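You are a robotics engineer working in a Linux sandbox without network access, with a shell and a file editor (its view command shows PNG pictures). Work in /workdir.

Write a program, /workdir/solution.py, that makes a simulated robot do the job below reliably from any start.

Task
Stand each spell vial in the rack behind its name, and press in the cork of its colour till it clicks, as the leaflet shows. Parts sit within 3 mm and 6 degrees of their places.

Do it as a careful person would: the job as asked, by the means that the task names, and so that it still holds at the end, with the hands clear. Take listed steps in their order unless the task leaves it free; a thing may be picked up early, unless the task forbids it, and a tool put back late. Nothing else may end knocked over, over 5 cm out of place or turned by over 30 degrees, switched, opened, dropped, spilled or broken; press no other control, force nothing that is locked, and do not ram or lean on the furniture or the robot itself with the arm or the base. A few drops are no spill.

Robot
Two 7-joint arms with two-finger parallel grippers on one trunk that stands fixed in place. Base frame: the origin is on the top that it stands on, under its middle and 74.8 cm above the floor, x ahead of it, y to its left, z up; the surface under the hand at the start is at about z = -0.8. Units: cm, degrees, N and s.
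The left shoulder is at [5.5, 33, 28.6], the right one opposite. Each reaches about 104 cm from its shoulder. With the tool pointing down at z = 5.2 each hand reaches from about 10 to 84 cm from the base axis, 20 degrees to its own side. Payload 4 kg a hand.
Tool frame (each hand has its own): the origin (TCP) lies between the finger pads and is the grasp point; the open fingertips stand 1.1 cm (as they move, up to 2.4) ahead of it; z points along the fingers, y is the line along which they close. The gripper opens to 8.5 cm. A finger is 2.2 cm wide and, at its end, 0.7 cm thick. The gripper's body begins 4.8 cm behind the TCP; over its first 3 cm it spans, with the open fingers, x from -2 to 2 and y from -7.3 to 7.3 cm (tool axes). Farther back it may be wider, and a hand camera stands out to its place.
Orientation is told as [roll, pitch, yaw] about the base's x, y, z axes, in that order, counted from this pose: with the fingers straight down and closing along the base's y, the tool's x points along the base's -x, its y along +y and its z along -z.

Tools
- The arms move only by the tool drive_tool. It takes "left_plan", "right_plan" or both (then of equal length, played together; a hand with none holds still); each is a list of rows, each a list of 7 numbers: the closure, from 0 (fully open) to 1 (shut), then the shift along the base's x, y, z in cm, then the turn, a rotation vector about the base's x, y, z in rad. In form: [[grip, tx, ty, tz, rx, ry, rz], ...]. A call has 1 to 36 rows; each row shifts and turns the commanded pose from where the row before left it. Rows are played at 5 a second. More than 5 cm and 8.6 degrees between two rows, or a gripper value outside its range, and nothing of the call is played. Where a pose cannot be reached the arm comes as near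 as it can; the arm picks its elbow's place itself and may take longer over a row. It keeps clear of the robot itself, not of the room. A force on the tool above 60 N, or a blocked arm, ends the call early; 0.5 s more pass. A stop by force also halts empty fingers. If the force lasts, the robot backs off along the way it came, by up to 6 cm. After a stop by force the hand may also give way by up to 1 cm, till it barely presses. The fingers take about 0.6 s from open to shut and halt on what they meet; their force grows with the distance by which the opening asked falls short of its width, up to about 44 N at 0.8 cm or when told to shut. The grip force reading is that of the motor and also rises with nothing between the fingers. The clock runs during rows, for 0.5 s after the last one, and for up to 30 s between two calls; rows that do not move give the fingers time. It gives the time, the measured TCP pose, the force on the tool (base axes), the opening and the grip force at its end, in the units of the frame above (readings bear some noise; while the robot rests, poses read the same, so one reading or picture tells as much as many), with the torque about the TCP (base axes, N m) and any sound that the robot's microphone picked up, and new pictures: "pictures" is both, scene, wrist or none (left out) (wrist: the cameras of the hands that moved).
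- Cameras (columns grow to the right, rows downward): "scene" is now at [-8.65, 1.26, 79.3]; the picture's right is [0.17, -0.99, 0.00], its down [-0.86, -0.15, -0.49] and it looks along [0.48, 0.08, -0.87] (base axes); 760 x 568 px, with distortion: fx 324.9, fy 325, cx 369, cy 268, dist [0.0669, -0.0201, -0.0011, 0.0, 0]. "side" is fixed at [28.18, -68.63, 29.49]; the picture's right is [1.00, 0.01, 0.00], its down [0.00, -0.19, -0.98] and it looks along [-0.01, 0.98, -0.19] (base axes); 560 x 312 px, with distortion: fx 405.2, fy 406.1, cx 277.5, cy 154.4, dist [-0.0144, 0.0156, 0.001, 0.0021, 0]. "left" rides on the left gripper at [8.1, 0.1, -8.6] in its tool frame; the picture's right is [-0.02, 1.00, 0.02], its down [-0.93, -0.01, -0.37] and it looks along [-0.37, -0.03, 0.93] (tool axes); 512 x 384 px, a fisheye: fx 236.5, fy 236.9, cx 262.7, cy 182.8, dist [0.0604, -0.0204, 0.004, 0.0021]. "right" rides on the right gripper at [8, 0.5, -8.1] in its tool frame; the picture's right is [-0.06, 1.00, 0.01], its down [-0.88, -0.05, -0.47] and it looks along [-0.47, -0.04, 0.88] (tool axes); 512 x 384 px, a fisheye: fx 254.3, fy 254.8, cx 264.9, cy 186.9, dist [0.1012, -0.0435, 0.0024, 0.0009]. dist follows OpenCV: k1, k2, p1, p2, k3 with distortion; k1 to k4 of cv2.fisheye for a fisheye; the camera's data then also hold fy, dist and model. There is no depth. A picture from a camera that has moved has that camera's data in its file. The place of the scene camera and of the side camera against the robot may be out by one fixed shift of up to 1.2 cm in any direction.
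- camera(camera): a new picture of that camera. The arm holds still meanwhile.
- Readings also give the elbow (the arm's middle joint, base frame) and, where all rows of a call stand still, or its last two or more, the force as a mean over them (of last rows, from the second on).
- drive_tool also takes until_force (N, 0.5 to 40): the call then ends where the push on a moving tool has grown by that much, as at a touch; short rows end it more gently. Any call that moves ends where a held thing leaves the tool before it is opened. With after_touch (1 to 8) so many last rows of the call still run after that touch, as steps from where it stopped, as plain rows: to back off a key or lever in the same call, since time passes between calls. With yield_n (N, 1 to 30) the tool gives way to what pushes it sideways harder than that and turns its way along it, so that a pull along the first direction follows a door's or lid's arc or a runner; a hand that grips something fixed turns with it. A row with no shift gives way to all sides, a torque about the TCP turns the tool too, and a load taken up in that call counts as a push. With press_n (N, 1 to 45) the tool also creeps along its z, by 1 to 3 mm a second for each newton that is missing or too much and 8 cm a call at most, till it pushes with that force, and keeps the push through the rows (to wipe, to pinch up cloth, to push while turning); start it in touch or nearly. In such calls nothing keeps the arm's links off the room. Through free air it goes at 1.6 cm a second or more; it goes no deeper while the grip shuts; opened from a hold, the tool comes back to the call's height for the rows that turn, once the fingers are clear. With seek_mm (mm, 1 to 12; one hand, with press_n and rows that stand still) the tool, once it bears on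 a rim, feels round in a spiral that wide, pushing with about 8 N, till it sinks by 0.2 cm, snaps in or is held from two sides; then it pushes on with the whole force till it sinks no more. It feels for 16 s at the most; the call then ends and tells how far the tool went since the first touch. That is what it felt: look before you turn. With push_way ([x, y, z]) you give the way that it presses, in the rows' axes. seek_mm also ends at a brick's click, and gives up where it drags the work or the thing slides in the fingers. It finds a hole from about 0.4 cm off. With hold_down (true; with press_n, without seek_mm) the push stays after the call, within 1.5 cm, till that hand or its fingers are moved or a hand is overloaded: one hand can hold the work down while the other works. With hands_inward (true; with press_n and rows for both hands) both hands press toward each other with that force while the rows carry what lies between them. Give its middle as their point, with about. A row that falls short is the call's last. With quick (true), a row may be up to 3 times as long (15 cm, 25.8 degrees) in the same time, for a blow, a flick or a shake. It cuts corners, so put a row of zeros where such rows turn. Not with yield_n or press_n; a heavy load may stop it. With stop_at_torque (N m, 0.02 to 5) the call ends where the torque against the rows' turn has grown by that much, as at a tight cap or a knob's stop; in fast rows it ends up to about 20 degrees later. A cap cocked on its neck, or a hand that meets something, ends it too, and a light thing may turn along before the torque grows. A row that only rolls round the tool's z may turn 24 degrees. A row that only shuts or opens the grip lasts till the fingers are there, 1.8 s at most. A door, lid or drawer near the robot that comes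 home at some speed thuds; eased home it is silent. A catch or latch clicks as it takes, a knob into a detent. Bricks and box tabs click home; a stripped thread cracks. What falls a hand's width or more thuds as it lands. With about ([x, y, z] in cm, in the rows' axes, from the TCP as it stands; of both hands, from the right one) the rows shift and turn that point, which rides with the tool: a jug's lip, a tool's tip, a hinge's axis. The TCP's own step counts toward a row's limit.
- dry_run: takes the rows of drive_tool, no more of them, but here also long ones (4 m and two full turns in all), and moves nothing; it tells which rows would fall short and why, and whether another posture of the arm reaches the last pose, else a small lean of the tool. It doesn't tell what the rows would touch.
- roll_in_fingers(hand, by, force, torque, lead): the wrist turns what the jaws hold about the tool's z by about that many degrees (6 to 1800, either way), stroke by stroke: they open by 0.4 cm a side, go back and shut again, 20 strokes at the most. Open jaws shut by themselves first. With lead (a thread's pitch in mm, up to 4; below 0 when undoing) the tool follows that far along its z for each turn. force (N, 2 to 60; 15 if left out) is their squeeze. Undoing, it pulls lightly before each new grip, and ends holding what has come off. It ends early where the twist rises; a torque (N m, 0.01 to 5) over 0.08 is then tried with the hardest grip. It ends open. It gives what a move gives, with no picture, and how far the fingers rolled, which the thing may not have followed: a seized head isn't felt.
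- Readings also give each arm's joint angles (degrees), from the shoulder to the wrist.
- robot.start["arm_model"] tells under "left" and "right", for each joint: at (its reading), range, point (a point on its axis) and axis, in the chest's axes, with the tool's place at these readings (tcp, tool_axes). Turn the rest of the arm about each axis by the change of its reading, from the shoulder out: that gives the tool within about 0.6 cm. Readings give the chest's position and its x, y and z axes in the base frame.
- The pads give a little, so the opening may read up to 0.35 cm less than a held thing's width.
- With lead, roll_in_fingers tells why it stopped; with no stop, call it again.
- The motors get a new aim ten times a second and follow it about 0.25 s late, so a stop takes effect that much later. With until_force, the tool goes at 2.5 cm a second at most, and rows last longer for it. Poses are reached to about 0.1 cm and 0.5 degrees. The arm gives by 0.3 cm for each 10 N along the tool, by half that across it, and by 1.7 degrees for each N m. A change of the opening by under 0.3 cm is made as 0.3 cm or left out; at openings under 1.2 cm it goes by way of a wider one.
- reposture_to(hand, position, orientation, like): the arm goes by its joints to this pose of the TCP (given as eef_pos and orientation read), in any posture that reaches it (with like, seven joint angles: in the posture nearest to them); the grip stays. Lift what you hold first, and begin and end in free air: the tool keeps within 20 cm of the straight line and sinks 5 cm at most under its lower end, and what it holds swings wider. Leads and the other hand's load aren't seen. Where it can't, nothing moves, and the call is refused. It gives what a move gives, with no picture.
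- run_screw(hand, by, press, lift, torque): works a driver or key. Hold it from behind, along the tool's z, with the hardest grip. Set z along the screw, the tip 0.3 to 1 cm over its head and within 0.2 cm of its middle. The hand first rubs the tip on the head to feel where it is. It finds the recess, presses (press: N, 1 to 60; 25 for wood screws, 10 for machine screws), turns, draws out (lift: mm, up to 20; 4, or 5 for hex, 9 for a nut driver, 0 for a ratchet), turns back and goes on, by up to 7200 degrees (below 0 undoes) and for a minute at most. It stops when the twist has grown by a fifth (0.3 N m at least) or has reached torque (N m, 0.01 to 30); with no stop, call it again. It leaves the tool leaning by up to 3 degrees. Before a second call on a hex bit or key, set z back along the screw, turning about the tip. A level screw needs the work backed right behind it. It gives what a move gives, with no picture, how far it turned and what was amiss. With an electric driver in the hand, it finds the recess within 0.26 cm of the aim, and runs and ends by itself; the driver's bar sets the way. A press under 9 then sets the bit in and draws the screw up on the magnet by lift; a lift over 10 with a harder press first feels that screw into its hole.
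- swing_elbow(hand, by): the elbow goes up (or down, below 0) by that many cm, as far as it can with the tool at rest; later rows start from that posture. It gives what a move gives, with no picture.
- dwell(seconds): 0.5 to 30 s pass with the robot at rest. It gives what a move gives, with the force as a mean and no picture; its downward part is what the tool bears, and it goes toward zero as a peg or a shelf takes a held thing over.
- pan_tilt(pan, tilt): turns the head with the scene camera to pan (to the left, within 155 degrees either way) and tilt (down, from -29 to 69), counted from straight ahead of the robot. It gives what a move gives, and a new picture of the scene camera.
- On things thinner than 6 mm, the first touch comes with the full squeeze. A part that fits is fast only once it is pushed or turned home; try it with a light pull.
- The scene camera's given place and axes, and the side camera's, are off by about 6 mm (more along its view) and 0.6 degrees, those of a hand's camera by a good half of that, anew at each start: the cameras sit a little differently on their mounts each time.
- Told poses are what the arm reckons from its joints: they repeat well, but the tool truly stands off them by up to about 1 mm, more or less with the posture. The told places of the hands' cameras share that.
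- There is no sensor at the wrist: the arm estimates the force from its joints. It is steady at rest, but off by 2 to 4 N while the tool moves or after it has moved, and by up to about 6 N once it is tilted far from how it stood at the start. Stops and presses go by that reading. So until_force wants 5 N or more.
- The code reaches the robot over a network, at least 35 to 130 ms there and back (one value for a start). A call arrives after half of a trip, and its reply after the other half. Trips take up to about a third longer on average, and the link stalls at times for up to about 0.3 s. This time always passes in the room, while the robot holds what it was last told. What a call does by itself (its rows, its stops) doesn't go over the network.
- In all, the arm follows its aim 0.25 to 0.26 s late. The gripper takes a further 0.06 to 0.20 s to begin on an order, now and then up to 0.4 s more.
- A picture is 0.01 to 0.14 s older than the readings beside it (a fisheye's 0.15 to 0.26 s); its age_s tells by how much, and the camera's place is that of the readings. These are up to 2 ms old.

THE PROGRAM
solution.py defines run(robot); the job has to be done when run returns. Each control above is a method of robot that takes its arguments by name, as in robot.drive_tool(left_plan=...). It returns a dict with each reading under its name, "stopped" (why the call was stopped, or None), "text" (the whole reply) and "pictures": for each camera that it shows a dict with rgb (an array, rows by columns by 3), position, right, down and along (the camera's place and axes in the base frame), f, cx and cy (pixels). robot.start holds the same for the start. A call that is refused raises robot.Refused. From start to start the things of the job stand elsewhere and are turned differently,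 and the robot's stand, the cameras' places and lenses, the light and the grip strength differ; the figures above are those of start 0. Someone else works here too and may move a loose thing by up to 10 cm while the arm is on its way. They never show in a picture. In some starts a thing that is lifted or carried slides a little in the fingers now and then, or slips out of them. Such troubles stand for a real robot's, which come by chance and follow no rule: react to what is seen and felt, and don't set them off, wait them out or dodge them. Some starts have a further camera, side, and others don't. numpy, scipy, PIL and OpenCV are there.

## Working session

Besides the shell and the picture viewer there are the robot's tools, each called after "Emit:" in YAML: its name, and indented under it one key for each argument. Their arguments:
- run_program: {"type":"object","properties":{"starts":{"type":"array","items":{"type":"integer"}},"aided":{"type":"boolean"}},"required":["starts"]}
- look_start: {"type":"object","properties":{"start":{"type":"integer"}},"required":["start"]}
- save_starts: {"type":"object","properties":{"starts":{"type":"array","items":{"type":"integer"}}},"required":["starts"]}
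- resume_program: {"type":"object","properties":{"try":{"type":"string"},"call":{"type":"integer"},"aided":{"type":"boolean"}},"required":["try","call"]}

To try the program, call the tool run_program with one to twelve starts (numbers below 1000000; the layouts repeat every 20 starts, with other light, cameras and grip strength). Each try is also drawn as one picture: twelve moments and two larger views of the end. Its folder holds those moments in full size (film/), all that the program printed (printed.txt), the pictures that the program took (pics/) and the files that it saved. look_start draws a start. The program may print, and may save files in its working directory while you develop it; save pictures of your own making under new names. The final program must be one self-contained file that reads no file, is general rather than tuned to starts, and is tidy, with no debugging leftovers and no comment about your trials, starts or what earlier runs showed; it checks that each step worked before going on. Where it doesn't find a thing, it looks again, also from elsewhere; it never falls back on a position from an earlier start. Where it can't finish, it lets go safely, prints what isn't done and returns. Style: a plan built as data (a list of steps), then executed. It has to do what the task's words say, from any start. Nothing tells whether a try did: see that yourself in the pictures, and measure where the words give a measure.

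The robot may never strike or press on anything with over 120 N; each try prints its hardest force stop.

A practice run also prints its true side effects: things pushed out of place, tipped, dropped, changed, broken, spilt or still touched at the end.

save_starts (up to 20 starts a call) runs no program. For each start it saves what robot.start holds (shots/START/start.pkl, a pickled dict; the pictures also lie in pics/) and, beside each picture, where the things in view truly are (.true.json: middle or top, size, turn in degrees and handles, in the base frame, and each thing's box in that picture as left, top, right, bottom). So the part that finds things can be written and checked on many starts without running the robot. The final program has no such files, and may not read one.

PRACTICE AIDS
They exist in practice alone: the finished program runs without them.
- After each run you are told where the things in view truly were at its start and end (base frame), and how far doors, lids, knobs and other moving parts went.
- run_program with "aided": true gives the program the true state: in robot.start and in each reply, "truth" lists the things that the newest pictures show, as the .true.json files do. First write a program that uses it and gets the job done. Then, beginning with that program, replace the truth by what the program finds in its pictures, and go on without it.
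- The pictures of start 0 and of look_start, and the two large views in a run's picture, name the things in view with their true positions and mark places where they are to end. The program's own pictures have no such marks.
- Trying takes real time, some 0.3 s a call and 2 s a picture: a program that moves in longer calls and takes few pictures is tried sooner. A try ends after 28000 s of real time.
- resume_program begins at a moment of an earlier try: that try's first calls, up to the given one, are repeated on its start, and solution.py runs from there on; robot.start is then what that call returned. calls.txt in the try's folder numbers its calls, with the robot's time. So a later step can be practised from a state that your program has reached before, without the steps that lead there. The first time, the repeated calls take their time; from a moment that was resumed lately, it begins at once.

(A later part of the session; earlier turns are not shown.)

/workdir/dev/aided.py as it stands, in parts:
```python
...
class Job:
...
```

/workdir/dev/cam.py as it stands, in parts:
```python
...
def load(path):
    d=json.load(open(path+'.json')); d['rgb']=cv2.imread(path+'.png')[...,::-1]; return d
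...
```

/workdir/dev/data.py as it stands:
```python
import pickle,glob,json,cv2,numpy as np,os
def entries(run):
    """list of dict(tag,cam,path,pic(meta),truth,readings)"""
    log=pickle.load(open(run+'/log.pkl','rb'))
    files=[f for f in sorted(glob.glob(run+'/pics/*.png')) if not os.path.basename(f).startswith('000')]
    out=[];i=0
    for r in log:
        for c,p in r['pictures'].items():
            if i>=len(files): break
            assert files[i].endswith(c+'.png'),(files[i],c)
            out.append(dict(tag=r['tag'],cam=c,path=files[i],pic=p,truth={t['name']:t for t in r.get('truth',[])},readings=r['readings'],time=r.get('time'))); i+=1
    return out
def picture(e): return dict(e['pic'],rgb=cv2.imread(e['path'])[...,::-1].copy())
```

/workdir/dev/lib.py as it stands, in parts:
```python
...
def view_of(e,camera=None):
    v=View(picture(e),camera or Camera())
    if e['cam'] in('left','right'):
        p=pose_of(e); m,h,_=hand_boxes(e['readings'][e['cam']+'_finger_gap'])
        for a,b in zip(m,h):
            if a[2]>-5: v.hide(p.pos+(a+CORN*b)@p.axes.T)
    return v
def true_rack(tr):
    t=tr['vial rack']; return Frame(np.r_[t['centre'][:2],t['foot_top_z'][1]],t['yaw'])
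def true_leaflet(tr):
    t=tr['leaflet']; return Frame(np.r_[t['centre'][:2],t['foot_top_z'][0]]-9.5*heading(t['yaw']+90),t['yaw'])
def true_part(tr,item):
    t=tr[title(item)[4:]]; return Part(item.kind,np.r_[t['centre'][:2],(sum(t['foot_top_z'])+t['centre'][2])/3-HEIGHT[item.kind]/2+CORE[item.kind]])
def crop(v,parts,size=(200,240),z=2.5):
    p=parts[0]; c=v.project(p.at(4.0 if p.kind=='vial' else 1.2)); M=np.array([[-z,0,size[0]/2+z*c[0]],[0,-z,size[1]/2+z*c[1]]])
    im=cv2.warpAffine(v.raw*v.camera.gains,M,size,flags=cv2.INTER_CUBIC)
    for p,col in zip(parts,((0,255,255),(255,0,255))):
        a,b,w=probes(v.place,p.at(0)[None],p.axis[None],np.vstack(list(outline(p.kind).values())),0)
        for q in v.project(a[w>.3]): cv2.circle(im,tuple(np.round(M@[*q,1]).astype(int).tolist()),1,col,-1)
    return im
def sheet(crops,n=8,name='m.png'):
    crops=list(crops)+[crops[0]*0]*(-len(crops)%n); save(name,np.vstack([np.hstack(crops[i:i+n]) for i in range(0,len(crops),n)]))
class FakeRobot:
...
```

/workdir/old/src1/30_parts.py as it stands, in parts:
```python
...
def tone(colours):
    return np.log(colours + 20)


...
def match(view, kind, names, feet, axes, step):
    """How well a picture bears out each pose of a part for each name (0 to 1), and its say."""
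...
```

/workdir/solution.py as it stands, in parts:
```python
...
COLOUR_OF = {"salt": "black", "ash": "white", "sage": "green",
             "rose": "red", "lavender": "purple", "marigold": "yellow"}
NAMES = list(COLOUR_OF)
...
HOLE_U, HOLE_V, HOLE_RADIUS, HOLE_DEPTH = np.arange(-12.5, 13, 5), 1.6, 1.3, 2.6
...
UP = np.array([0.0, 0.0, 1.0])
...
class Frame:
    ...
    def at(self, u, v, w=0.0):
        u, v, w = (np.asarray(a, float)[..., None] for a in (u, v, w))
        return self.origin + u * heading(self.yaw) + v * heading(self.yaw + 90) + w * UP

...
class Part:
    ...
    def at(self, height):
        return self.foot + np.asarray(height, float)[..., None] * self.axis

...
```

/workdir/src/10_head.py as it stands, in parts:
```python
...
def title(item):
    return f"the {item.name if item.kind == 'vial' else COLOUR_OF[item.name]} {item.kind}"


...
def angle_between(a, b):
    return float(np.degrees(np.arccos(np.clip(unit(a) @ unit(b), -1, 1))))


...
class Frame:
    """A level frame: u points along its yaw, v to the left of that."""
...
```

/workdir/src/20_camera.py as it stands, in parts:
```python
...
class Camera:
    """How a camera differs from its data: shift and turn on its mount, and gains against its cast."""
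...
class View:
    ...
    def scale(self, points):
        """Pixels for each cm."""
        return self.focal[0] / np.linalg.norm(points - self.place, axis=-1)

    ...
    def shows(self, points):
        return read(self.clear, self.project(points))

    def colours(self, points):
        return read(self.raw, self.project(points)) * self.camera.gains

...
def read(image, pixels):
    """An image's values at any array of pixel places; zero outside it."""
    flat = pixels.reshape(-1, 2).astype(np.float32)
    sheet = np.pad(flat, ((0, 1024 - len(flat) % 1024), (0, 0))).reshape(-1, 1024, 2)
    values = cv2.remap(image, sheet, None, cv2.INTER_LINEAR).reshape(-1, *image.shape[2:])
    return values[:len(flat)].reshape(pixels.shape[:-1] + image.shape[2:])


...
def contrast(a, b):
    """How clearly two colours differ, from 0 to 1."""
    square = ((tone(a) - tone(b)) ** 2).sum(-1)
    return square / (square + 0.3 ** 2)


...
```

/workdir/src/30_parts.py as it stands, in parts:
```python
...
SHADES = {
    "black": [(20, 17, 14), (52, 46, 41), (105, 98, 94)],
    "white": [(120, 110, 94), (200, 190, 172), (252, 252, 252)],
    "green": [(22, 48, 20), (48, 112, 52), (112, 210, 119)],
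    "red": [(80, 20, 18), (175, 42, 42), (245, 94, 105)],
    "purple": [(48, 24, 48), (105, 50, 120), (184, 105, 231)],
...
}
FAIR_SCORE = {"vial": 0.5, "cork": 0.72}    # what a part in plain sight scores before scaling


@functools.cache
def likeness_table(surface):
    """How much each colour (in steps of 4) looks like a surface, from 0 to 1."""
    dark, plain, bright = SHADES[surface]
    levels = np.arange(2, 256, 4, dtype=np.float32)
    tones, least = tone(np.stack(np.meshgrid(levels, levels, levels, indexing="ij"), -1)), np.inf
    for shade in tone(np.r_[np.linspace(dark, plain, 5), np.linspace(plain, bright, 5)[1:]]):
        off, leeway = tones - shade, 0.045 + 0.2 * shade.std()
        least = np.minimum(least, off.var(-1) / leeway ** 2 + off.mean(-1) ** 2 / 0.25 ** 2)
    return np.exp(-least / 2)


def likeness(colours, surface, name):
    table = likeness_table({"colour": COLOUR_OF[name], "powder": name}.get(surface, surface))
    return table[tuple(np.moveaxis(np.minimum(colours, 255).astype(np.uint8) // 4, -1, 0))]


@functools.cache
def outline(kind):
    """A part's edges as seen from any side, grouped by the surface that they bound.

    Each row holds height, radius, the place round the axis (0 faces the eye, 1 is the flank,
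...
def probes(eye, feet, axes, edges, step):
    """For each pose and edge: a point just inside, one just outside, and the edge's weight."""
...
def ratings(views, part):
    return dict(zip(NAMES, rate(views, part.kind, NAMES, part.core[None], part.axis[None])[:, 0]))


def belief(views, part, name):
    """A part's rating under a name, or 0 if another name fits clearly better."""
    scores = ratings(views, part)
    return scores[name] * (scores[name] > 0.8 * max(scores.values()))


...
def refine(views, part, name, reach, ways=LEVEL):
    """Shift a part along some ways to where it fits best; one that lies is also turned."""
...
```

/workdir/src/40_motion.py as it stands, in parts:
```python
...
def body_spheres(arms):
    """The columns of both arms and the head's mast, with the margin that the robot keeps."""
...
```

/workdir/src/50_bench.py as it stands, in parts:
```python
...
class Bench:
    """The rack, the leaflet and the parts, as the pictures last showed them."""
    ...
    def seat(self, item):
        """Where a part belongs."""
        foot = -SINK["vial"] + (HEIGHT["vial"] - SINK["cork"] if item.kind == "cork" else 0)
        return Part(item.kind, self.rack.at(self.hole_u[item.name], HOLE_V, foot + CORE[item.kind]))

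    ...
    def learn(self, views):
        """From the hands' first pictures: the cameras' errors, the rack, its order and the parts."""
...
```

```bash
cd /workdir/dev && cat > mkcal.py <<'EOF'
from lib import *
job=Job(FakeRobot(0)); out={}
for run in sorted(glob.glob('../runs/008_*')):
    E=entries(run); tr={}; [tr.update(e['truth']) for e in E[:11]]
    r=true_rack(tr); l=true_leaflet(tr); b=Bench(Frame(r.origin+[1,1,.7],r.yaw+2),Frame(l.origin+[1,-1,.7],l.yaw-2),body_spheres(job.arms))
    cams={h:Camera() for h in('left','right')}; V=[view_of(e,cams[e['cam']]) for e in E if e['tag']=='survey']
    b.search=lambda *a,**k:None; b.learn(V)
    out[run]=({h:(c.mount,c.gains) for h,c in cams.items()},(b.rack.origin,b.rack.yaw))
pickle.dump(out,open('cal2.pkl','wb'))
EOF
python3 mkcal.py; cat > d2.py <<'EOF'
from lib import *
cal=pickle.load(open('cal2.pkl','rb')); crops=[]
def breakdown(v,p,name,step=.25):
    o=[]
    for surface,edges in outline(p.kind).items():
        inner,outer,w=probes(v.place,p.at(0)[None],p.axis[None],edges,max(step,1.3/v.scale(p.core)))
        ins=v.colours(inner); sh=w*v.shows(inner)+1e-9
        c=contrast(ins,v.colours(outer)); l=likeness(ins,surface,name)
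        o.append('%s w%.0f c%.2f l%.2f %s'%(surface,sh.sum(),(sh*c).sum()/sh.sum(),(sh*l).sum()/sh.sum(),np.round((sh[...,None]*ins).sum((0,1))/sh.sum()).astype(int)))
    return ' | '.join(o)
if __name__=='__main__':
  for run in sorted(cal):
    cams={h:Camera(*c) for h,c in cal[run][0].items()}
    for e in entries(run):
        if e['cam']=='scene' or e['tag']=='survey' or e['tag'][0]=='trouble': continue
        tag,key=e['tag']; it=Item(key[1],key[0])
        if (it,tag) in((Item('marigold','vial'),'hover'),(Item('ash','cork'),'over'),(Item('ash','vial'),'over'),(Item('sage','vial'),'hover')):
            v=view_of(e,cams[e['cam']]); T=true_part(e['truth'],it)
            if tag=='over': v.clear[:]=1
            p=refine([v],T,it.name,.3); print(run[-2:],it.name,'%.2f'%ratings([v],p)[it.name],breakdown(v,p,it.name)); crops.append((it,crop(v,[p])))
  sheet([c for _,c in sorted(crops,key=lambda x:x[0])])
EOF
python3 d2.py | sort -k2,2 -s
```

```text
11 ash 1.05 ring w9 c0.49 l0.88 [65 61 52] | powder w9 c0.55 l0.90 [108  99  84] | colour w9 c0.69 l0.72 [172 160 140] | paper w7 c0.87 l0.95 [202 183 147]
11 ash 0.47 colour w20 c0.68 l0.47 [109 101  83] | plug w0 c0.73 l0.35 [164 153 126]
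12 ash 0.87 ring w9 c0.70 l0.89 [75 69 60] | powder w8 c0.52 l0.73 [75 67 57] | colour w5 c0.73 l0.37 [117 103  83] | paper w3 c0.72 l0.70 [117 100  73]
12 ash 0.69 colour w20 c0.66 l0.78 [159 148 137] | plug w0 c0.07 l0.35 [200 184 167]
t2 ash 0.88 ring w9 c0.49 l0.87 [74 67 59] | powder w9 c0.62 l0.87 [123 109  94] | colour w10 c0.70 l0.36 [126 108  93] | paper w7 c0.77 l0.81 [171 141 111]
t2 ash 0.39 colour w20 c0.49 l0.64 [146 129 114] | plug w0 c0.71 l0.45 [185 161 140]
t5 ash 0.78 ring w9 c0.59 l0.52 [80 80 77] | powder w9 c0.70 l0.70 [102  98  91] | colour w10 c0.55 l0.44 [113 109 102] | paper w8 c0.75 l0.75 [145 134 112]
t6 ash 0.76 ring w9 c0.56 l0.57 [89 90 82] | powder w7 c0.41 l0.91 [134 131 115] | colour w10 c0.61 l0.54 [119 114 103] | paper w9 c0.61 l0.88 [176 165 133]
t7 ash 0.89 ring w9 c0.75 l0.90 [80 76 66] | powder w9 c0.55 l0.85 [111 102  86] | colour w10 c0.65 l0.28 [115 101  83] | paper w8 c0.71 l0.76 [152 129  94]
t7 ash 0.48 colour w20 c0.64 l0.54 [106  98  84] | plug w0 c0.54 l0.31 [175 166 143]
t9 ash 0.81 ring w9 c0.60 l0.85 [56 53 47] | powder w9 c0.51 l0.83 [96 89 76] | colour w10 c0.68 l0.31 [101  89  74] | paper w7 c0.68 l0.78 [131 111  83]
t9 ash 0.25 colour w20 c0.43 l0.47 [99 90 79] | plug w0 c0.61 l0.17 [133 121 106]
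11 marigold 0.62 ring w9 c0.89 l0.15 [108  82  48] | powder w8 c0.64 l0.69 [189 117  50] | colour w6 c0.81 l0.64 [190 148  59] | paper w4 c0.70 l0.59 [184 153 102]
12 marigold 0.58 ring w9 c0.88 l0.14 [136 106  61] | powder w8 c0.76 l0.58 [213 157  48] | colour w5 c0.73 l0.75 [186 155  57] | paper w4 c0.66 l0.60 [185 160  96]
t2 marigold 0.77 ring w9 c0.91 l0.33 [119  89  61] | powder w8 c0.67 l0.73 [219 146  71] | colour w5 c0.78 l0.65 [209 163  78] | paper w3 c0.66 l0.66 [207 169 117]
t5 marigold 0.84 ring w9 c0.85 l0.53 [112  89  64] | powder w8 c0.73 l0.65 [188 142  67] | colour w6 c0.75 l0.46 [146 117  52] | paper w4 c0.63 l0.75 [143 122  84]
t6 marigold 0.61 ring w9 c0.84 l0.44 [146 113  80] | powder w8 c0.76 l0.52 [206 155  67] | colour w5 c0.52 l0.38 [146 114  58] | paper w3 c0.52 l0.71 [142 117  75]
t7 marigold 0.62 ring w9 c0.88 l0.18 [114  83  49] | powder w8 c0.54 l0.59 [176 120  49] | colour w5 c0.84 l0.69 [182 149  54] | paper w4 c0.71 l0.68 [183 160 108]
t9 marigold 0.73 ring w9 c0.92 l0.24 [114  85  49] | powder w8 c0.64 l0.71 [197 142  60] | colour w5 c0.81 l0.65 [185 150  63] | paper w4 c0.73 l0.69 [186 159 110]
11 sage 0.78 ring w9 c0.84 l0.59 [74 69 49] | powder w8 c0.45 l0.69 [ 97 101  60] | colour w0 c0.36 l0.01 [107  90  62] | paper w0 c0.48 l0.74 [113  99  68]
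12 sage 0.57 ring w9 c0.73 l0.57 [72 68 50] | powder w8 c0.33 l0.58 [80 83 44] | colour w0 c0.25 l0.02 [84 77 55] | paper w0 c0.27 l0.48 [87 85 56]
t2 sage 0.75 ring w9 c0.92 l0.55 [101  91  66] | powder w8 c0.63 l0.72 [157 160 108] | colour w5 c0.73 l0.20 [105 119  70] | paper w3 c0.70 l0.67 [164 149 109]
t5 sage 0.94 ring w9 c0.82 l0.69 [89 85 69] | powder w8 c0.66 l0.87 [127 132  95] | colour w6 c0.79 l0.36 [75 93 56] | paper w4 c0.64 l0.80 [143 129  95]
t6 sage 0.83 ring w9 c0.90 l0.73 [91 85 66] | powder w8 c0.48 l0.82 [109 115  76] | colour w5 c0.69 l0.23 [85 96 58] | paper w4 c0.65 l0.73 [128 116  82]
t7 sage 0.76 ring w9 c0.92 l0.41 [82 72 50] | powder w8 c0.56 l0.84 [103 110  72] | colour w5 c0.76 l0.30 [68 79 43] | paper w4 c0.76 l0.73 [120 107  73]
t9 sage 0.86 ring w9 c0.89 l0.65 [92 83 63] | powder w8 c0.58 l0.87 [121 125  85] | colour w5 c0.71 l0.26 [81 92 56] | paper w4 c0.69 l0.75 [136 120  84]
```

View /workdir/pics/m.png

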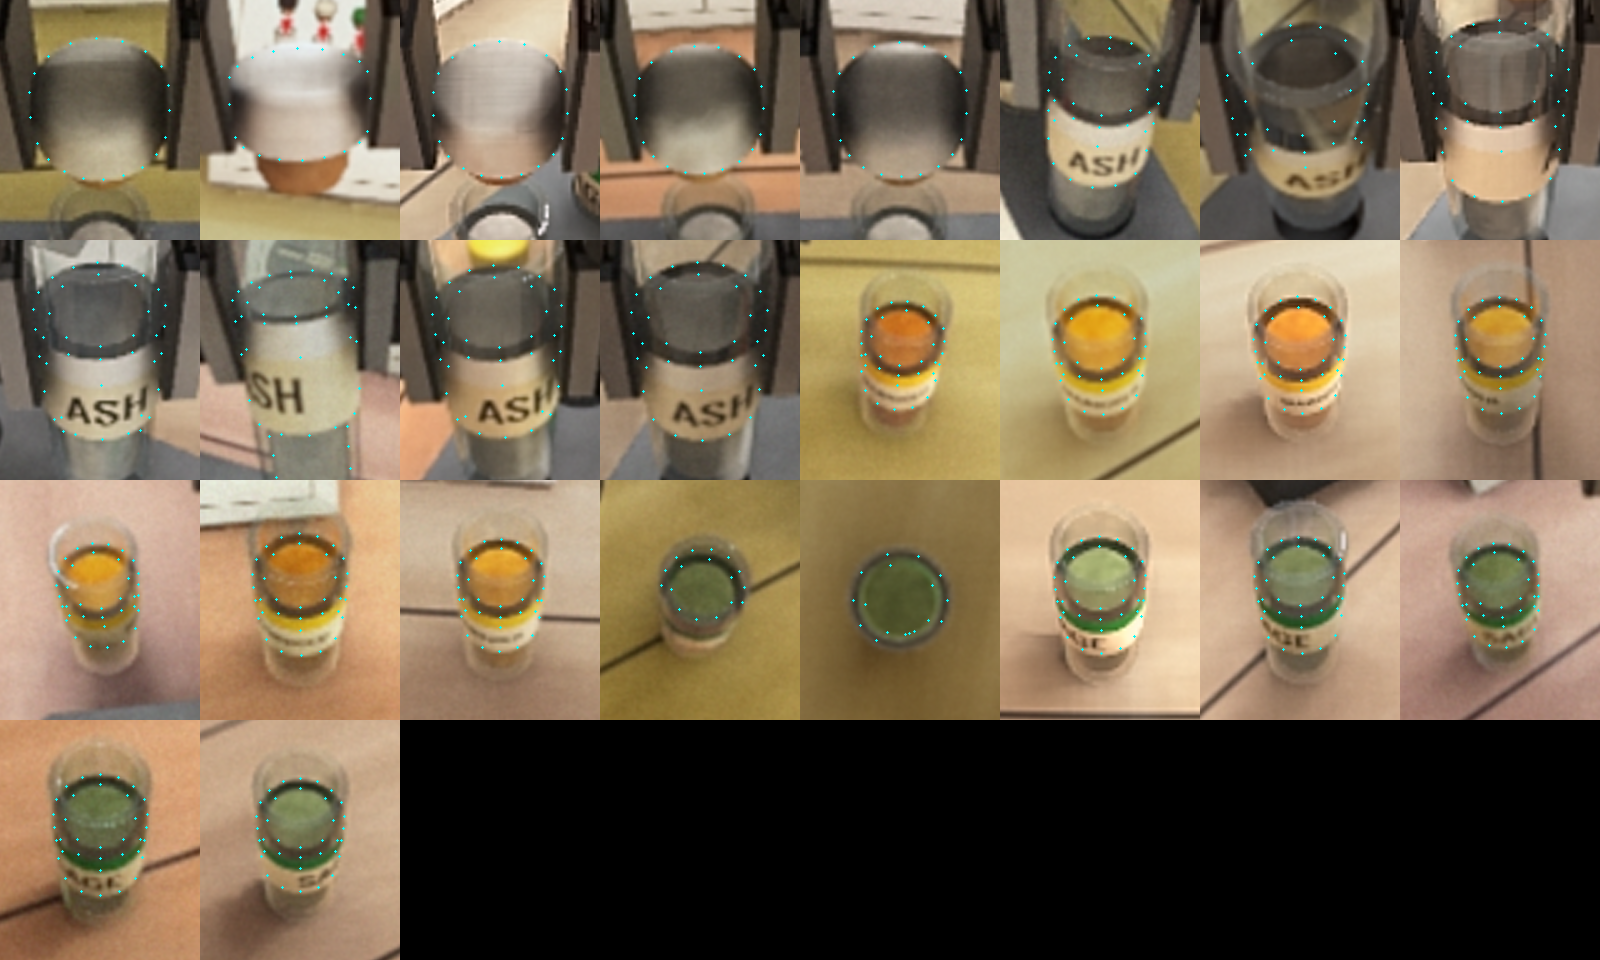

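```bash
cd /workdir/dev && grep -n "'ash'" ../runs/008_start12/printed.txt | cut -c1-220 | head -12; python3 - <<'EOF'
from lib import *
E=[e for e in entries('../runs/008_start12') if e['tag']!='survey' and e['cam']!='scene' and e['tag'][1]==('vial','ash')]
print([(e['tag'][0],e['path'][-13:],e['truth'].get('ash vial',{}).get('tilt')) for e in E])
sheet([picture(e)['rgb'][::-1,::-1] for e in E],3)
EOF
```

```text
22:('vial', 'ash') right 1.33 Pose(pos=array([ 28.54750988, -16.07567137,   5.41592583]), yaw=-17.0, tilt=15, roll=0.0)
23:   inhand ('gripped', ('vial', 'ash')) 103.9 [-0.31  0.01  2.53] tilt 0 gap 2.5 z [-0.8, 6.7] q [19.1, 31.9, -8.3, 126.5, -11.1, 33.3, 146.3]
24:   inhand ('over', ('vial', 'ash')) 108.7 [-0.34  0.02  2.52] tilt 0 gap 2.5 z [5.3, 12.8] q [53.9, 42.3, -4.7, 83.6, -14.9, 55.2, 99.3]
25:   inhand ('near', ('vial', 'ash')) 110.2 [-0.26  0.07  2.48] tilt 0 gap 2.5 z [3.4, 10.9] q [53.6, 43.9, -5.1, 84.6, -14.9, 52.7, 99.9]
26:    113.7 drive_tool ('insert', ('vial', 'ash')) ["stopped in row 13 (right hand): the force on the tool changed by as much as was asked; the commanded pose now lies on the row's line, as far along as the tool got"]
68:('cork', 'ash') right 2.9 Pose(pos=array([11.94800907, 24.83356278,  2.43288473]), yaw=118.0, tilt=-25, roll=0.0)
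69:   inhand ('gripped', ('cork', 'ash')) 262.3 [ 0.37 -0.02  2.1 ] tilt 0 gap 2.59 z [-0.8, 1.6] q [87.9, 48.5, 19.9, 100.6, -70.8, 32.8, -77.3]
70:   inhand ('over', ('cork', 'ash')) 274.8 [0.29 0.01 2.16] tilt 0 gap 2.59 z [10.2, 12.6] q [71.5, 32.6, -7.3, 103.6, 43.0, 34.3, 96.6]
71:   inhand ('near', ('cork', 'ash')) 276.4 [0.3  0.02 2.17] tilt 0 gap 2.59 z [8.2, 10.6] q [73.6, 34.4, -4.4, 105.0, 44.3, 31.0, 94.2]
72:    278.6 drive_tool ('insert', ('cork', 'ash')) ["stopped in row 8 (right hand): the force on the tool changed by as much as was asked; the commanded pose now lies on the row's line, as far along as the tool got"]
74:    286.5 drive_tool ('press', ('cork', 'ash')) ["stopped in row 7 (right hand): the force on the tool changed by as much as was asked; the commanded pose now lies on the row's line, as far along as the tool got"]
76:    290.4 drive_tool ('press', ('cork', 'ash')) ['heard: snap']
[('hover', '044_right.png', 0), ('around', '046_right.png', 0), ('gripped', '047_right.png', 0), ('over', '050_right.png', 0), ('near', '051_right.png', 0), ('done', '055_right.png', 0)]
```

View /workdir/pics/m.png

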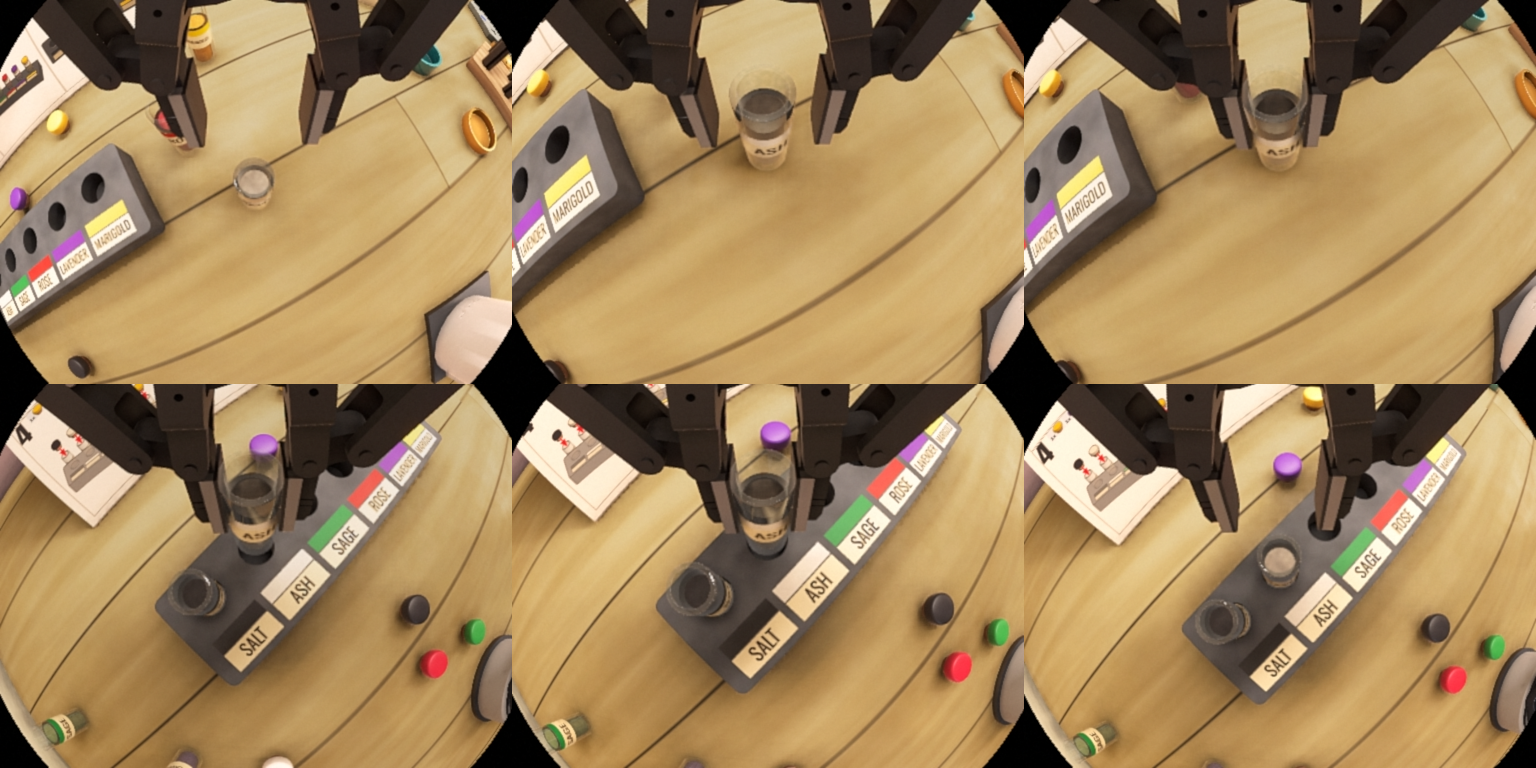

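```bash
cd /workdir/dev && python3 - <<'EOF'
p='/workdir/src/30_parts.py'; s=open(p).read()
old=s[s.index("@functools.cache\ndef likeness_table"):s.index("@functools.cache\ndef outline")]
new='''@functools.cache
def likeness_table(surface, name):
    """How much each colour (in steps of 4) looks like a surface of a named part, from 0 to 1."""
    ramps = [np.array(SHADES[{"colour": COLOUR_OF[name], "powder": name}.get(surface, surface)])]
    if surface == "ring":       # it is thin, so the powder beside it may tint it
        ramps.append(0.7 * ramps[0] + 0.3 * np.array(SHADES[name]))
    levels = np.arange(2, 256, 4, dtype=np.float32)
    tones, least = tone(np.stack(np.meshgrid(levels, levels, levels, indexing="ij"), -1)), np.inf
    for dark, plain, bright in ramps:
        for shade in tone(np.r_[np.linspace(dark, plain, 5), np.linspace(plain, bright, 5)[1:]]):
            off, leeway = tones - np.float32(shade), 0.045 + 0.2 * shade.std()
            least = np.minimum(least, off.var(-1) / leeway ** 2 + off.mean(-1) ** 2 / 0.25 ** 2)
    return np.float32(np.exp(-least / 2))


def likeness(colours, surface, name):
    steps = np.minimum(colours, 255).astype(np.uint8) // 4
    return likeness_table(surface, name)[tuple(np.moveaxis(steps, -1, 0))]


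'''
s=s.replace(old,new).replace('FAIR_SCORE = {"vial": 0.5, "cork": 0.72}    #','FAIR_SCORE = {"vial": 0.53, "cork": 0.72}   #')
open(p,'w').write(s)
EOF
cat > d3.py <<'EOF'
from lib import *
from collections import defaultdict
cal=pickle.load(open('cal2.pkl','rb')); R=defaultdict(list); bad=[]; job=Job(FakeRobot(0))
for run in sorted(cal):
    cams={h:Camera(*c) for h,c in cal[run][0].items()}; tr={}; E=entries(run); [tr.update(e['truth']) for e in E[:11]]
    b=Bench(Frame(*cal[run][1]),true_leaflet(tr),body_spheres(job.arms)); b.hole_u=dict(zip(NAMES,HOLE_U))
    for e in E:
        tr.update(e['truth'])
        if e['cam']=='scene' or e['tag'][0] in('trouble','gripped','around','over','near'): continue
        v=view_of(e,cams[e['cam']])
        st={it:title(it)[4:] in tr and np.linalg.norm(true_part(tr,it).core-b.seat(it).core)<1 for it in VIALS+CORKS}
        for it in VIALS+CORKS:
            c=b.seat(it).core
            if v.shows(c)<1 or v.scale(c)<9 or angle_between(v.place-c,UP)>45: continue
            if it.kind=='vial' and st[Item(it.name,'cork')]: continue
            if it.kind=='cork' and not st[Item(it.name,'vial')]: continue
            p=refine([v],b.seat(it),it.name,.3); s=belief([v],p,it.name); own=e['tag'][1]==(it.kind,it.name)
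            if own and e['tag'][0]=='pressed': continue
            R[it.kind,it.name,st[it],own].append(s)
            if (st[it] and s<.55) or (not st[it] and s>.45): bad.append((st[it],it,round(s,2),own,crop(v,[p])))
for k in sorted(R): print(k,len(R[k]),np.percentile(R[k],[0,10,50,90,100]).round(2))
bad.sort(key=lambda x:x[:3]); bad=bad[::max(1,len(bad)//32+1)]
print([(a,i.name[:3],i.kind[0],s,o) for a,i,s,o,_ in bad]); sheet([x[-1] for x in bad])
EOF
python3 d3.py | sed 's/np.float64//g;s/np\.//g' & python3 d1.py > /tmp/d1.txt; wait; cat /tmp/d1.txt
```

```text
('cork', 'ash', False_, False) 24 [0.   0.34 0.44 0.64 0.7 ]
('cork', 'ash', True_, False) 21 [0.98 1.   1.12 1.19 1.22]
('cork', 'ash', True_, True) 4 [0.95 0.98 1.07 1.12 1.13]
('cork', 'lavender', False_, False) 25 [0.   0.   0.   0.   0.13]
('cork', 'lavender', False_, True) 1 [0.18 0.18 0.18 0.18 0.18]
('cork', 'lavender', True_, False) 14 [0.87 0.92 1.02 1.07 1.09]
('cork', 'lavender', True_, True) 5 [0.99 1.   1.01 1.07 1.07]
('cork', 'marigold', False_, False) 22 [0.   0.15 0.26 0.34 0.39]
('cork', 'marigold', False_, True) 6 [0.2  0.23 0.47 0.58 0.61]
('cork', 'marigold', True_, True) 5 [0.89 0.9  0.92 1.07 1.16]
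('cork', 'rose', False_, False) 31 [0.   0.   0.   0.17 0.26]
('cork', 'rose', True_, False) 18 [0.87 0.94 1.02 1.14 1.15]
('cork', 'rose', True_, True) 5 [0.8  0.87 0.99 1.06 1.09]
('cork', 'sage', False_, False) 30 [0. 0. 0. 0. 0.]
('cork', 'sage', True_, False) 18 [0.83 0.87 0.93 0.98 1.02]
('cork', 'sage', True_, True) 5 [0.9  0.9  0.97 1.01 1.02]
('cork', 'salt', False_, False) 12 [0.36 0.4  0.65 0.69 0.71]
('cork', 'salt', True_, False) 23 [0.84 0.87 1.05 1.15 1.17]
('cork', 'salt', True_, True) 5 [0.68 0.7  0.87 0.95 1.  ]
('vial', 'ash', False_, False) 43 [0.   0.   0.   0.15 0.25]
('vial', 'ash', True_, False) 18 [0.59 0.89 1.17 1.27 1.36]
('vial', 'ash', True_, True) 6 [1.08 1.1  1.16 1.21 1.23]
('vial', 'lavender', False_, False) 53 [0.   0.   0.   0.85 0.99]
('vial', 'lavender', True_, False) 33 [0.52 0.79 0.98 1.03 1.14]
('vial', 'lavender', True_, True) 6 [0.78 0.8  0.88 0.99 1.  ]
('vial', 'marigold', False_, False) 39 [0. 0. 0. 0. 0.]
('vial', 'marigold', False_, True) 6 [0. 0. 0. 0. 0.]
('vial', 'marigold', True_, False) 26 [0.63 0.88 1.02 1.09 1.21]
('vial', 'marigold', True_, True) 7 [0.88 0.93 1.02 1.1  1.1 ]
('vial', 'rose', False_, False) 49 [0. 0. 0. 0. 0.]
('vial', 'rose', True_, False) 34 [0.32 0.74 0.93 1.03 1.11]
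('vial', 'rose', True_, True) 6 [0.85 0.88 0.94 1.   1.02]
('vial', 'sage', False_, False) 46 [0. 0. 0. 0. 0.]
('vial', 'sage', True_, False) 27 [0.5  0.69 0.96 1.02 1.13]
('vial', 'sage', True_, True) 7 [0.71 0.76 0.91 0.98 1.04]
('vial', 'salt', False_, False) 21 [0.   0.27 0.35 0.6  0.77]
('vial', 'salt', True_, False) 12 [0.67 0.68 0.82 0.98 1.07]
('vial', 'salt', True_, True) 5 [0.79 0.82 0.97 1.1  1.16]
[(False_, 'ash', 'c', (0.46), False), (False_, 'ash', 'c', (0.49), False), (False_, 'ash', 'c', (0.51), False), (False_, 'ash', 'c', (0.54), False), (False_, 'ash', 'c', (0.63), False), (False_, 'ash', 'c', (0.69), False), (False_, 'lav', 'v', (0.68), False), (False_, 'lav', 'v', (0.78), False), (False_, 'lav', 'v', (0.83), False), (False_, 'lav', 'v', (0.88), False), (False_, 'lav', 'v', (0.92), False), (False_, 'lav', 'v', (0.99), False), (False_, 'mar', 'c', (0.55), True), (False_, 'sal', 'c', (0.46), False), (False_, 'sal', 'c', (0.63), False), (False_, 'sal', 'c', (0.65), False), (False_, 'sal', 'c', (0.67), False), (False_, 'sal', 'c', (0.69), False), (False_, 'sal', 'v', (0.46), False), (False_, 'sal', 'v', (0.6), False), (False_, 'sal', 'v', (0.77), False), (True_, 'ros', 'v', (0.32), False), (True_, 'ros', 'v', (0.54), False)]
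_start1 9 [-0.03 -0.01 -0.03] [-0.3  0.3] True 0.1/112 0.1/99 0.1/104 0.1/98 0.2/88 0.1/104 0.0/111 0.1/120 0.1/86 0.1/99 0.0/98 0.1/84
start11 4 [ 0.02  0.04 -0.02] [0.1 0.3] True 0.1/86 0.0/89 0.1/76 0.1/83 0.1/96 0.1/89 0.1/72 0.1/122 0.0/101 0.0/87 0.1/103 0.0/88
    /140_right.png ('around', ('cork', 'ash')) 0 [ 4.59  4.17 -0.  ] 0.0
start12 4 [-0.04  0.02 -0.03] [-0. -0.] True 0.1/77 0.1/97 0.0/81 0.1/78 0.1/90 0.2/92 0.0/94 0.1/123 0.1/88 0.0/107 0.0/99 0.1/85
_start2 4 [-0.04 -0.06  0.01] [-0.2  0.3] True 0.1/93 0.1/82 0.1/87 0.0/87 0.0/90 0.0/98 0.1/93 0.0/120 0.1/62 0.0/94 0.1/101 0.2/66
    /144_right.png ('near', ('cork', 'ash')) 0 [ 0.   -0.    1.56] 0.55
    s/229_left.png ('around', ('cork', 'marigold')) 15 [2.45 6.78 0.  ] 0.03
_start3 4 [-0.05  0.05  0.03] [-0.   0.4] True 0.2/87 0.1/99 MISS 0.0/92 0.1/104 0.2/98 0.1/80 0.2/116 0.1/78 0.1/108 0.0/111 0.1/83
_start4 4 [ 0.02  0.09 -0.02] [0.2 0.2] True 0.1/91 0.2/91 0.1/86 0.1/94 0.1/99 0.2/101 0.1/106 0.1/117 0.1/85 0.0/97 0.1/105 0.1/86
_start5 4 [0.03 0.04 0.01] [0.3 0.2] True 0.1/98 0.1/109 0.1/95 0.1/89 0.0/101 0.0/93 0.1/100 0.0/119 0.0/81 0.1/95 0.0/95 0.2/64
    s/041_left.png ('over', ('vial', 'ash')) 0 [0.   0.   1.84] 0.82
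    s/042_left.png ('near', ('vial', 'ash')) 0 [-0.    0.    1.91] 0.89
_start6 4 [ 0.05  0.04 -0.06] [-0.1  0.2] True 0.1/96 0.2/97 0.1/97 0.1/88 0.1/96 0.1/88 0.1/101 0.1/109 0.0/81 0.1/100 0.1/98 0.1/81
    s/095_left.png ('hover', ('vial', 'marigold')) 0 [ 0.31  0.16 -0.  ] 0.51
_start7 4 [-0.06 -0.05 -0.09] [0.2 0.2] True 0.1/80 0.2/78 0.2/91 0.1/91 0.1/93 0.2/99 0.0/93 0.1/122 0.1/81 0.0/107 0.1/111 0.1/85
    /182_right.png ('around', ('cork', 'rose')) 0 [-7.92  5.1  -0.  ] 0.05
_start9 4 [0.02 0.01 0.  ] [0.1 0.3] True 0.0/89 0.1/103 0.2/92 0.1/92 0.1/104 0.1/104 0.0/103 0.0/122 0.0/81 0.0/99 0.1/101 0.1/89
('cork', 'around') [ 0.02 -0.01 -0.  ] [0.1  0.07 0.  ] sal 70-76 x9.0 f0| ash 69-101 x3.3 f24| sag 47-88 x9.0 f0| ros 71-94 x6.6 f6| lav 83-98 x9.0 f0| mar 95-105 x9.0 f26|
('cork', 'done') [ 0.04 -0.01 -0.  ] [0.12 0.06 0.  ] sal 67-82 x5.5 f80| ash 87-103 x4.0 f88| sag 87-97 x9.0 f39| ros 79-99 x8.3 f44| lav 98-100 x9.0 f35| mar 90-93 x9.0 f72|
('cork', 'hover') [ 0.   -0.02 -0.  ] [0.12 0.07 0.  ] sal 88-93 x4.0 f0| ash 99-115 x4.9 f10| sag 93-97 x9.0 f0| ros 71-98 x8.2 f4| lav 86-100 x9.0 f0| mar 97-104 x9.0 f15|
('cork', 'near') [-0.    0.    0.06] [0.   0.   0.19] sal 87-93 x9.0 f77| ash 46-55 x0.8 f91| sag 52-71 x4.8 f39| ros 49-69 x8.5 f39| lav 80-85 x9.0 f40| mar 69-78 x9.0 f47|
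('cork', 'over') [0.   0.   0.03] [0.   0.   0.18] sal 82-85 x9.0 f78| ash 28-48 x0.7 f63| sag 57-78 x5.7 f33| ros 54-76 x8.8 f41| lav 81-95 x9.0 f36| mar 69-83 x9.0 f50|
('cork', 'pressed') [ 0.02 -0.   -0.  ] [0.12 0.07 0.  ] sal 86-99 x4.2 f72| ash 92-110 x3.9 f88| sag 84-95 x9.0 f34| ros 79-101 x8.4 f41| lav 95-101 x9.0 f34| mar 88-99 x9.0 f47|
('vial', 'around') [-0.  0.  0.] [0.12 0.08 0.  ] sal 84-114 x1.4 f31| ash 84-92 x1.2 f38| sag 68-88 x1.4 f27| ros 69-97 x1.5 f27| lav 74-97 x1.2 f0| mar 78-95 x2.2 f39|
('vial', 'done') [-0.01 -0.01 -0.  ] [0.07 0.07 0.  ] sal 66-86 x1.1 f40| ash 107-114 x1.4 f70| sag 66-91 x1.5 f54| ros 87-96 x2.0 f30| lav 78-89 x1.8 f71| mar 87-101 x2.8 f32|
('vial', 'hover') [-0.03 -0.    0.  ] [0.13 0.08 0.  ] sal 64-104 x1.1 f31| ash 100-106 x1.6 f39| sag 67-84 x1.2 f28| ros 71-86 x1.5 f16| lav 88-95 x1.7 f15| mar 51-88 x2.3 f24|
('vial', 'near') [ 0.    0.   -0.01] [0.   0.   0.16] sal 84-105 x1.4 f77| ash 79-89 x0.9 f77| sag 71-89 x1.2 f54| ros 71-85 x1.4 f44| lav 75-90 x1.4 f57| mar 75-88 x1.9 f43|
('vial', 'over') [-0.    0.   -0.01] [0.   0.   0.17] sal 86-96 x1.4 f72| ash 76-83 x0.9 f73| sag 71-86 x1.3 f29| ros 68-84 x1.4 f42| lav 77-90 x1.4 f51| mar 74-86 x2.0 f47|
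('vial', 'over') [[31.0, 52.0, 83.5, 169.4, 187.0], [1.0, 3.9, 10.0, 24.1, 48.0], [0.0, 0.01, 0.03, 0.07, 0.1]]
('vial', 'near') [[29.0, 46.9, 74.0, 140.1, 175.0], [1.0, 4.0, 10.5, 24.2, 46.0], [0.01, 0.01, 0.03, 0.08, 0.1]]
('vial', 'done') [[42.0, 44.0, 80.0, 164.7, 178.0], [1.0, 4.9, 11.5, 23.4, 42.0], [0.0, 0.01, 0.03, 0.06, 0.12]]
('cork', 'over') [[54.0, 91.9, 97.0, 105.1, 110.0], [3.0, 7.9, 15.0, 22.0, 26.0], [0.0, 0.01, 0.04, 0.07, 0.09]]
('cork', 'near') [[53.0, 85.7, 95.0, 105.1, 106.0], [4.0, 7.8, 13.0, 19.3, 26.0], [0.0, 0.01, 0.03, 0.06, 0.09]]
('cork', 'done') [[64.0, 90.9, 99.0, 106.2, 109.0], [6.0, 9.8, 14.5, 24.1, 29.0], [0.01, 0.01, 0.04, 0.06, 0.07]]
```

View /workdir/pics/m.png

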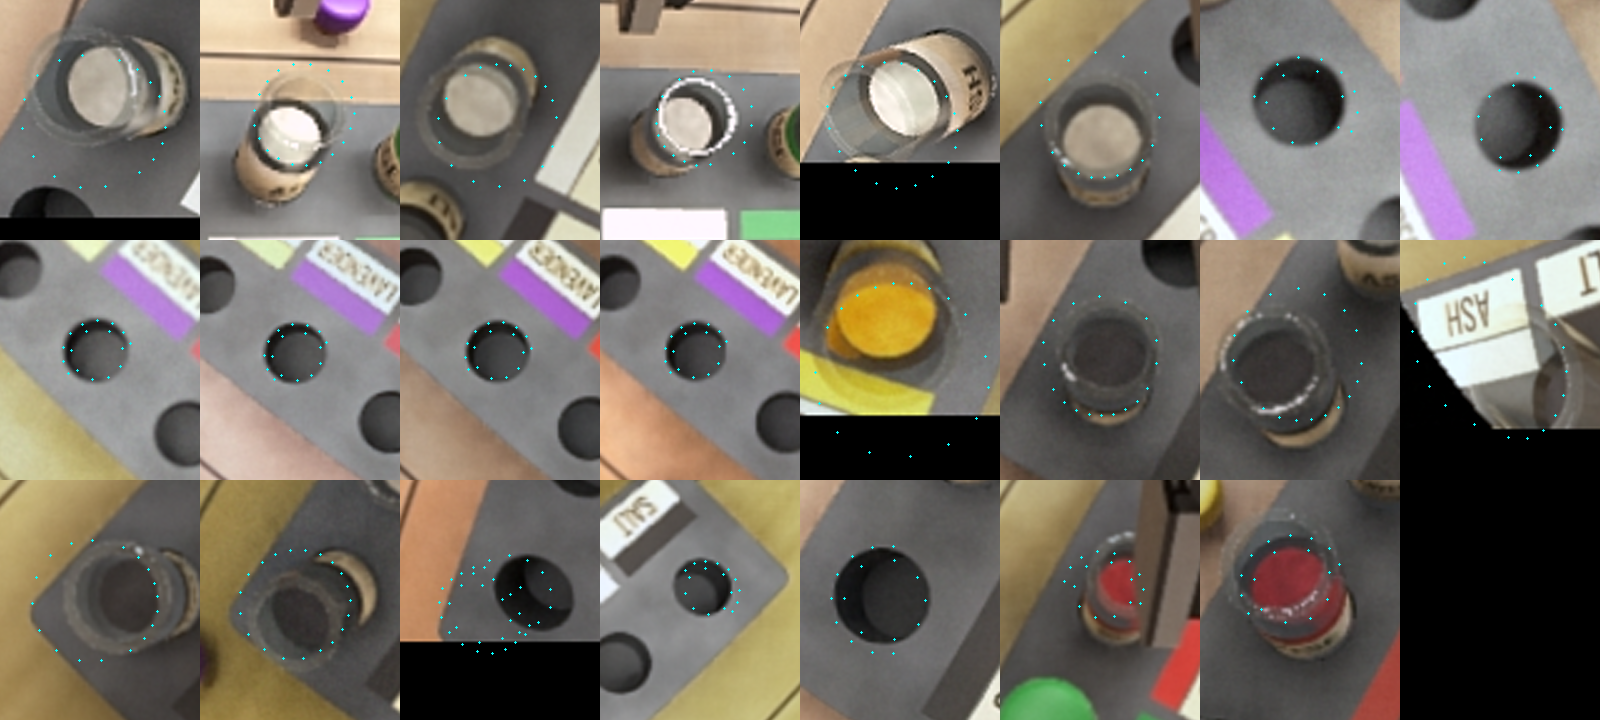

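```bash
cd /workdir && python3 - <<'EOF'
import re,glob,numpy as np
for kind in('vial','cork'):
    v=[]
    for f in glob.glob('runs/008_*/printed.txt'):
        k=None
        for l in open(f):
            m=re.match(r"\('(\w+)'",l)
            if m:k=m[1]
            m=re.match(r"\s+left (-?[\d.]+)",l)
            if m and k==kind: v.append(float(m[1]))
    print(kind,sorted(v))
EOF
grep -h "   top\|   pressed" runs/008_*/printed.txt | paste - - | cut -c1-110 | head -40; cat runs/008_start12/calls.txt | head -20 | cut -c1-200; python3 - <<'EOF'
import pickle
L=pickle.load(open('/workdir/runs/008_start12/log.pkl','rb'))
print(L[15]['text']); print(L[15]['truth'][:3])
EOF
```

```text
vial [-0.12, -0.1, -0.08, -0.08, -0.08, -0.07, -0.05, -0.05, -0.04, -0.04, -0.04, -0.03, -0.03, -0.03, -0.02, -0.02, -0.02, -0.01, -0.01, -0.01, -0.01, 0.01, 0.02, 0.02, 0.02, 0.03, 0.03, 0.03, 0.03, 0.03, 0.04, 0.05, 0.06, 0.08, 0.1, 0.23, 2.36, 2.41, 2.44, 2.48]
cork [0.04, 0.06, 0.08, 0.09, 0.09, 0.1, 0.11, 0.11, 0.11, 0.12, 0.12, 0.13, 0.14, 0.14, 0.14, 0.14, 0.14, 0.14, 0.15, 0.15, 0.16, 0.16, 0.16, 0.16, 0.17, 0.17, 0.17, 0.18, 0.19, 0.21]
   top 0.04	   pressed -0.12 [-1.1, -4.0, 23.8] [ 0.02 -0.05 -2.1 ] SNAP
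   top 0.03	   pressed -0.1 [-0.8, -2.4, 20.7] [-0.02 -0.09 -1.75] SNAP
   top 0.05	   pressed -0.1 [0.2, -2.9, 19.0] [ 0.02 -0.06 -1.4 ] SNAP
   top 0.04	   pressed 0.02 [-0.9, -2.9, 19.4] [ 0.02 -0.05 -1.4 ] SNAP
   top 0.09	   pressed -0.1 [-3.3, 2.0, 29.0] [-0.1   0.01 -1.4 ] SNAP
   top 0.1	   pressed -0.1 [-3.5, 3.1, 36.1] [-0.15  0.09 -1.75] SNAP
   top 0.16	   pressed -0.0 [-1.0, -4.5, 28.6] [-0.03 -0.25 -2.1 ] SNAP
   top 0.14	   pressed -0.01 [-1.7, -4.8, 26.7] [-0.09 -0.15 -1.75] SNAP
   top 0.16	   pressed -0.0 [-0.4, -1.8, 20.8] [-0.01 -0.08 -1.4 ] SNAP
   top 0.17	   pressed -0.01 [-1.4, -0.1, 17.6] [-0.03  0.02 -1.05] SNAP
   top 0.18	   pressed -0.01 [-1.5, -2.3, 19.1] [-0.06 -0.   -1.05] SNAP
   top 0.17	   pressed -0.0 [-0.6, 2.7, 24.4] [-0.07  0.03 -1.4 ] SNAP
   top 0.17	   pressed 0.0 [-2.8, -3.9, 21.3] [-0.01 -0.05 -1.4 ] SNAP
   top 0.14	   pressed -0.03 [-3.7, -4.5, 34.0] [-0.11 -0.28 -2.1 ] SNAP
   top 0.23	   pressed 0.05 [-2.3, 3.3, 36.4] [-0.    0.08 -1.75] SNAP
   top 0.24	   pressed 0.07 [-1.3, 2.7, 33.3] [-0.01  0.09 -1.75] SNAP
   top 0.24	   pressed 0.07 [-3.6, 3.3, 37.9] [-0.15 -0.05 -2.1 ] SNAP
   top 0.26	   pressed 0.11 [0.0, 1.1, 16.2] [ 0.03  0.01 -1.05] SNAP
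   top 0.1	   pressed -0.06 [-2.3, -0.1, 21.5] [-0.02 -0.05 -1.05] SNAP
   top 0.13	   pressed -0.06 [-2.3, -3.5, 22.3] [-0.06 -0.08 -1.75] SNAP
   top 0.12	   pressed -0.03 [-0.6, -2.9, 21.4] [ 0.01 -0.11 -1.4 ] SNAP
   top 0.12	   pressed -0.06 [-1.9, -3.5, 33.6] [ 0.01 -0.18 -2.1 ] SNAP
   top 0.12	   pressed -0.05 [-1.7, 0.8, 20.0] [-0.02  0.   -1.05] SNAP
   top 0.12	   pressed -0.03 [-0.8, 2.0, 15.3] [-0.03  0.07 -1.05] SNAP
   top 0.09	   pressed -0.06 [-2.5, 1.3, 23.3] [-0.05  0.04 -1.05] SNAP
   top 0.11	   pressed -0.06 [-2.7, -3.1, 25.6] [-0.07 -0.08 -2.1 ] SNAP
   top 0.12	   pressed -0.05 [-1.3, -0.3, 21.0] [-0.08  0.02 -1.75] SNAP
   top 0.13	   pressed -0.02 [-2.3, -2.9, 23.3] [-0.08 -0.06 -1.75] SNAP
   top 0.08	   pressed -0.09 [-3.2, 1.3, 32.8] [-0.11  0.07 -1.75] SNAP
   top 0.08	   pressed -0.08 [-2.6, 2.2, 29.5] [-0.03  0.2  -1.75] SNAP
1 2.2 s reposture_to
2 5.8 s reposture_to
3 7.1 s pan_tilt
4 9.7 s reposture_to
5 11.8 s drive_tool
6 14.3 s drive_tool
7 17.5 s drive_tool
8 21.3 s drive_tool
9 26.7 s drive_tool
10 28.1 s drive_tool
11 31.3 s reposture_to
12 46.1 s reposture_to
13 49.1 s drive_tool
14 51.5 s drive_tool
15 54.7 s drive_tool
16 58.5 s drive_tool
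17 63.9 s drive_tool
18 65.3 s drive_tool
19 68.7 s reposture_to
20 71.4 s reposture_to
time: 87.2
left_eef_pos: [43.37, 29.62, 64.03]
left_orientation: [-24.2, 5.7, 97.2]
left_contact_force: [-1.9, -1.6, 0.2]
left_mean force: [-1.95, -1.63, 0.21]
left_ft_torque: [0.32, -0.18, 0.08]
left_finger_gap: 8.51
left_grasp_force: 0.1
left_joint angles: [13.6, 2.0, 9.7, 44.8, -0.9, 108.4, 77.1]
left_elbow: [7.7, 33.22, 70.59]
right_eef_pos: [26.96, 21.37, 9.64]
right_orientation: [0.0, -0.2, 12.9]
right_contact_force: [-1.2, 0.1, 0.8]
right_mean force: [-1.11, 0.27, 0.81]
right_ft_torque: [0.01, -0.24, 0.03]
right_finger_gap: 2.5
right_grasp_force: 39.0
right_joint angles: [65.2, 48.3, -7.2, 72.8, 6.4, 59.1, 119.6]
right_elbow: [19.7, -4.69, 56.61]
right joints allow a turn about the tool's z of: [340.0, -80.0]
chest position: [-0.0, 0.01, 28.6]
chest axes: [[1.0, 0.0, 0.0], [0.0, 1.0, 0.0], [0.0, 0.0, 1.0]]
head pan, tilt: [11.1, 62.0]
[{'name': 'salt vial', 'centre': [27.0, 21.4, 7.1], 'size': [2.5, 2.5, 7.5], 'yaw': 155.0, 'tilt': 0, 'foot_top_z': [3.3, 10.8]}, {'name': 'ash vial', 'centre': [28.3, -16.0, 2.9], 'size': [2.5, 2.5, 7.5], 'yaw': -91.0, 'tilt': 0, 'foot_top_z': [-0.8, 6.7]}, {'name': 'sage vial', 'centre': [24.5, 41.0, 2.9], 'size': [2.5, 2.5, 7.5], 'yaw': 166.0, 'tilt': 0, 'foot_top_z': [-0.8, 6.7]}]
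```

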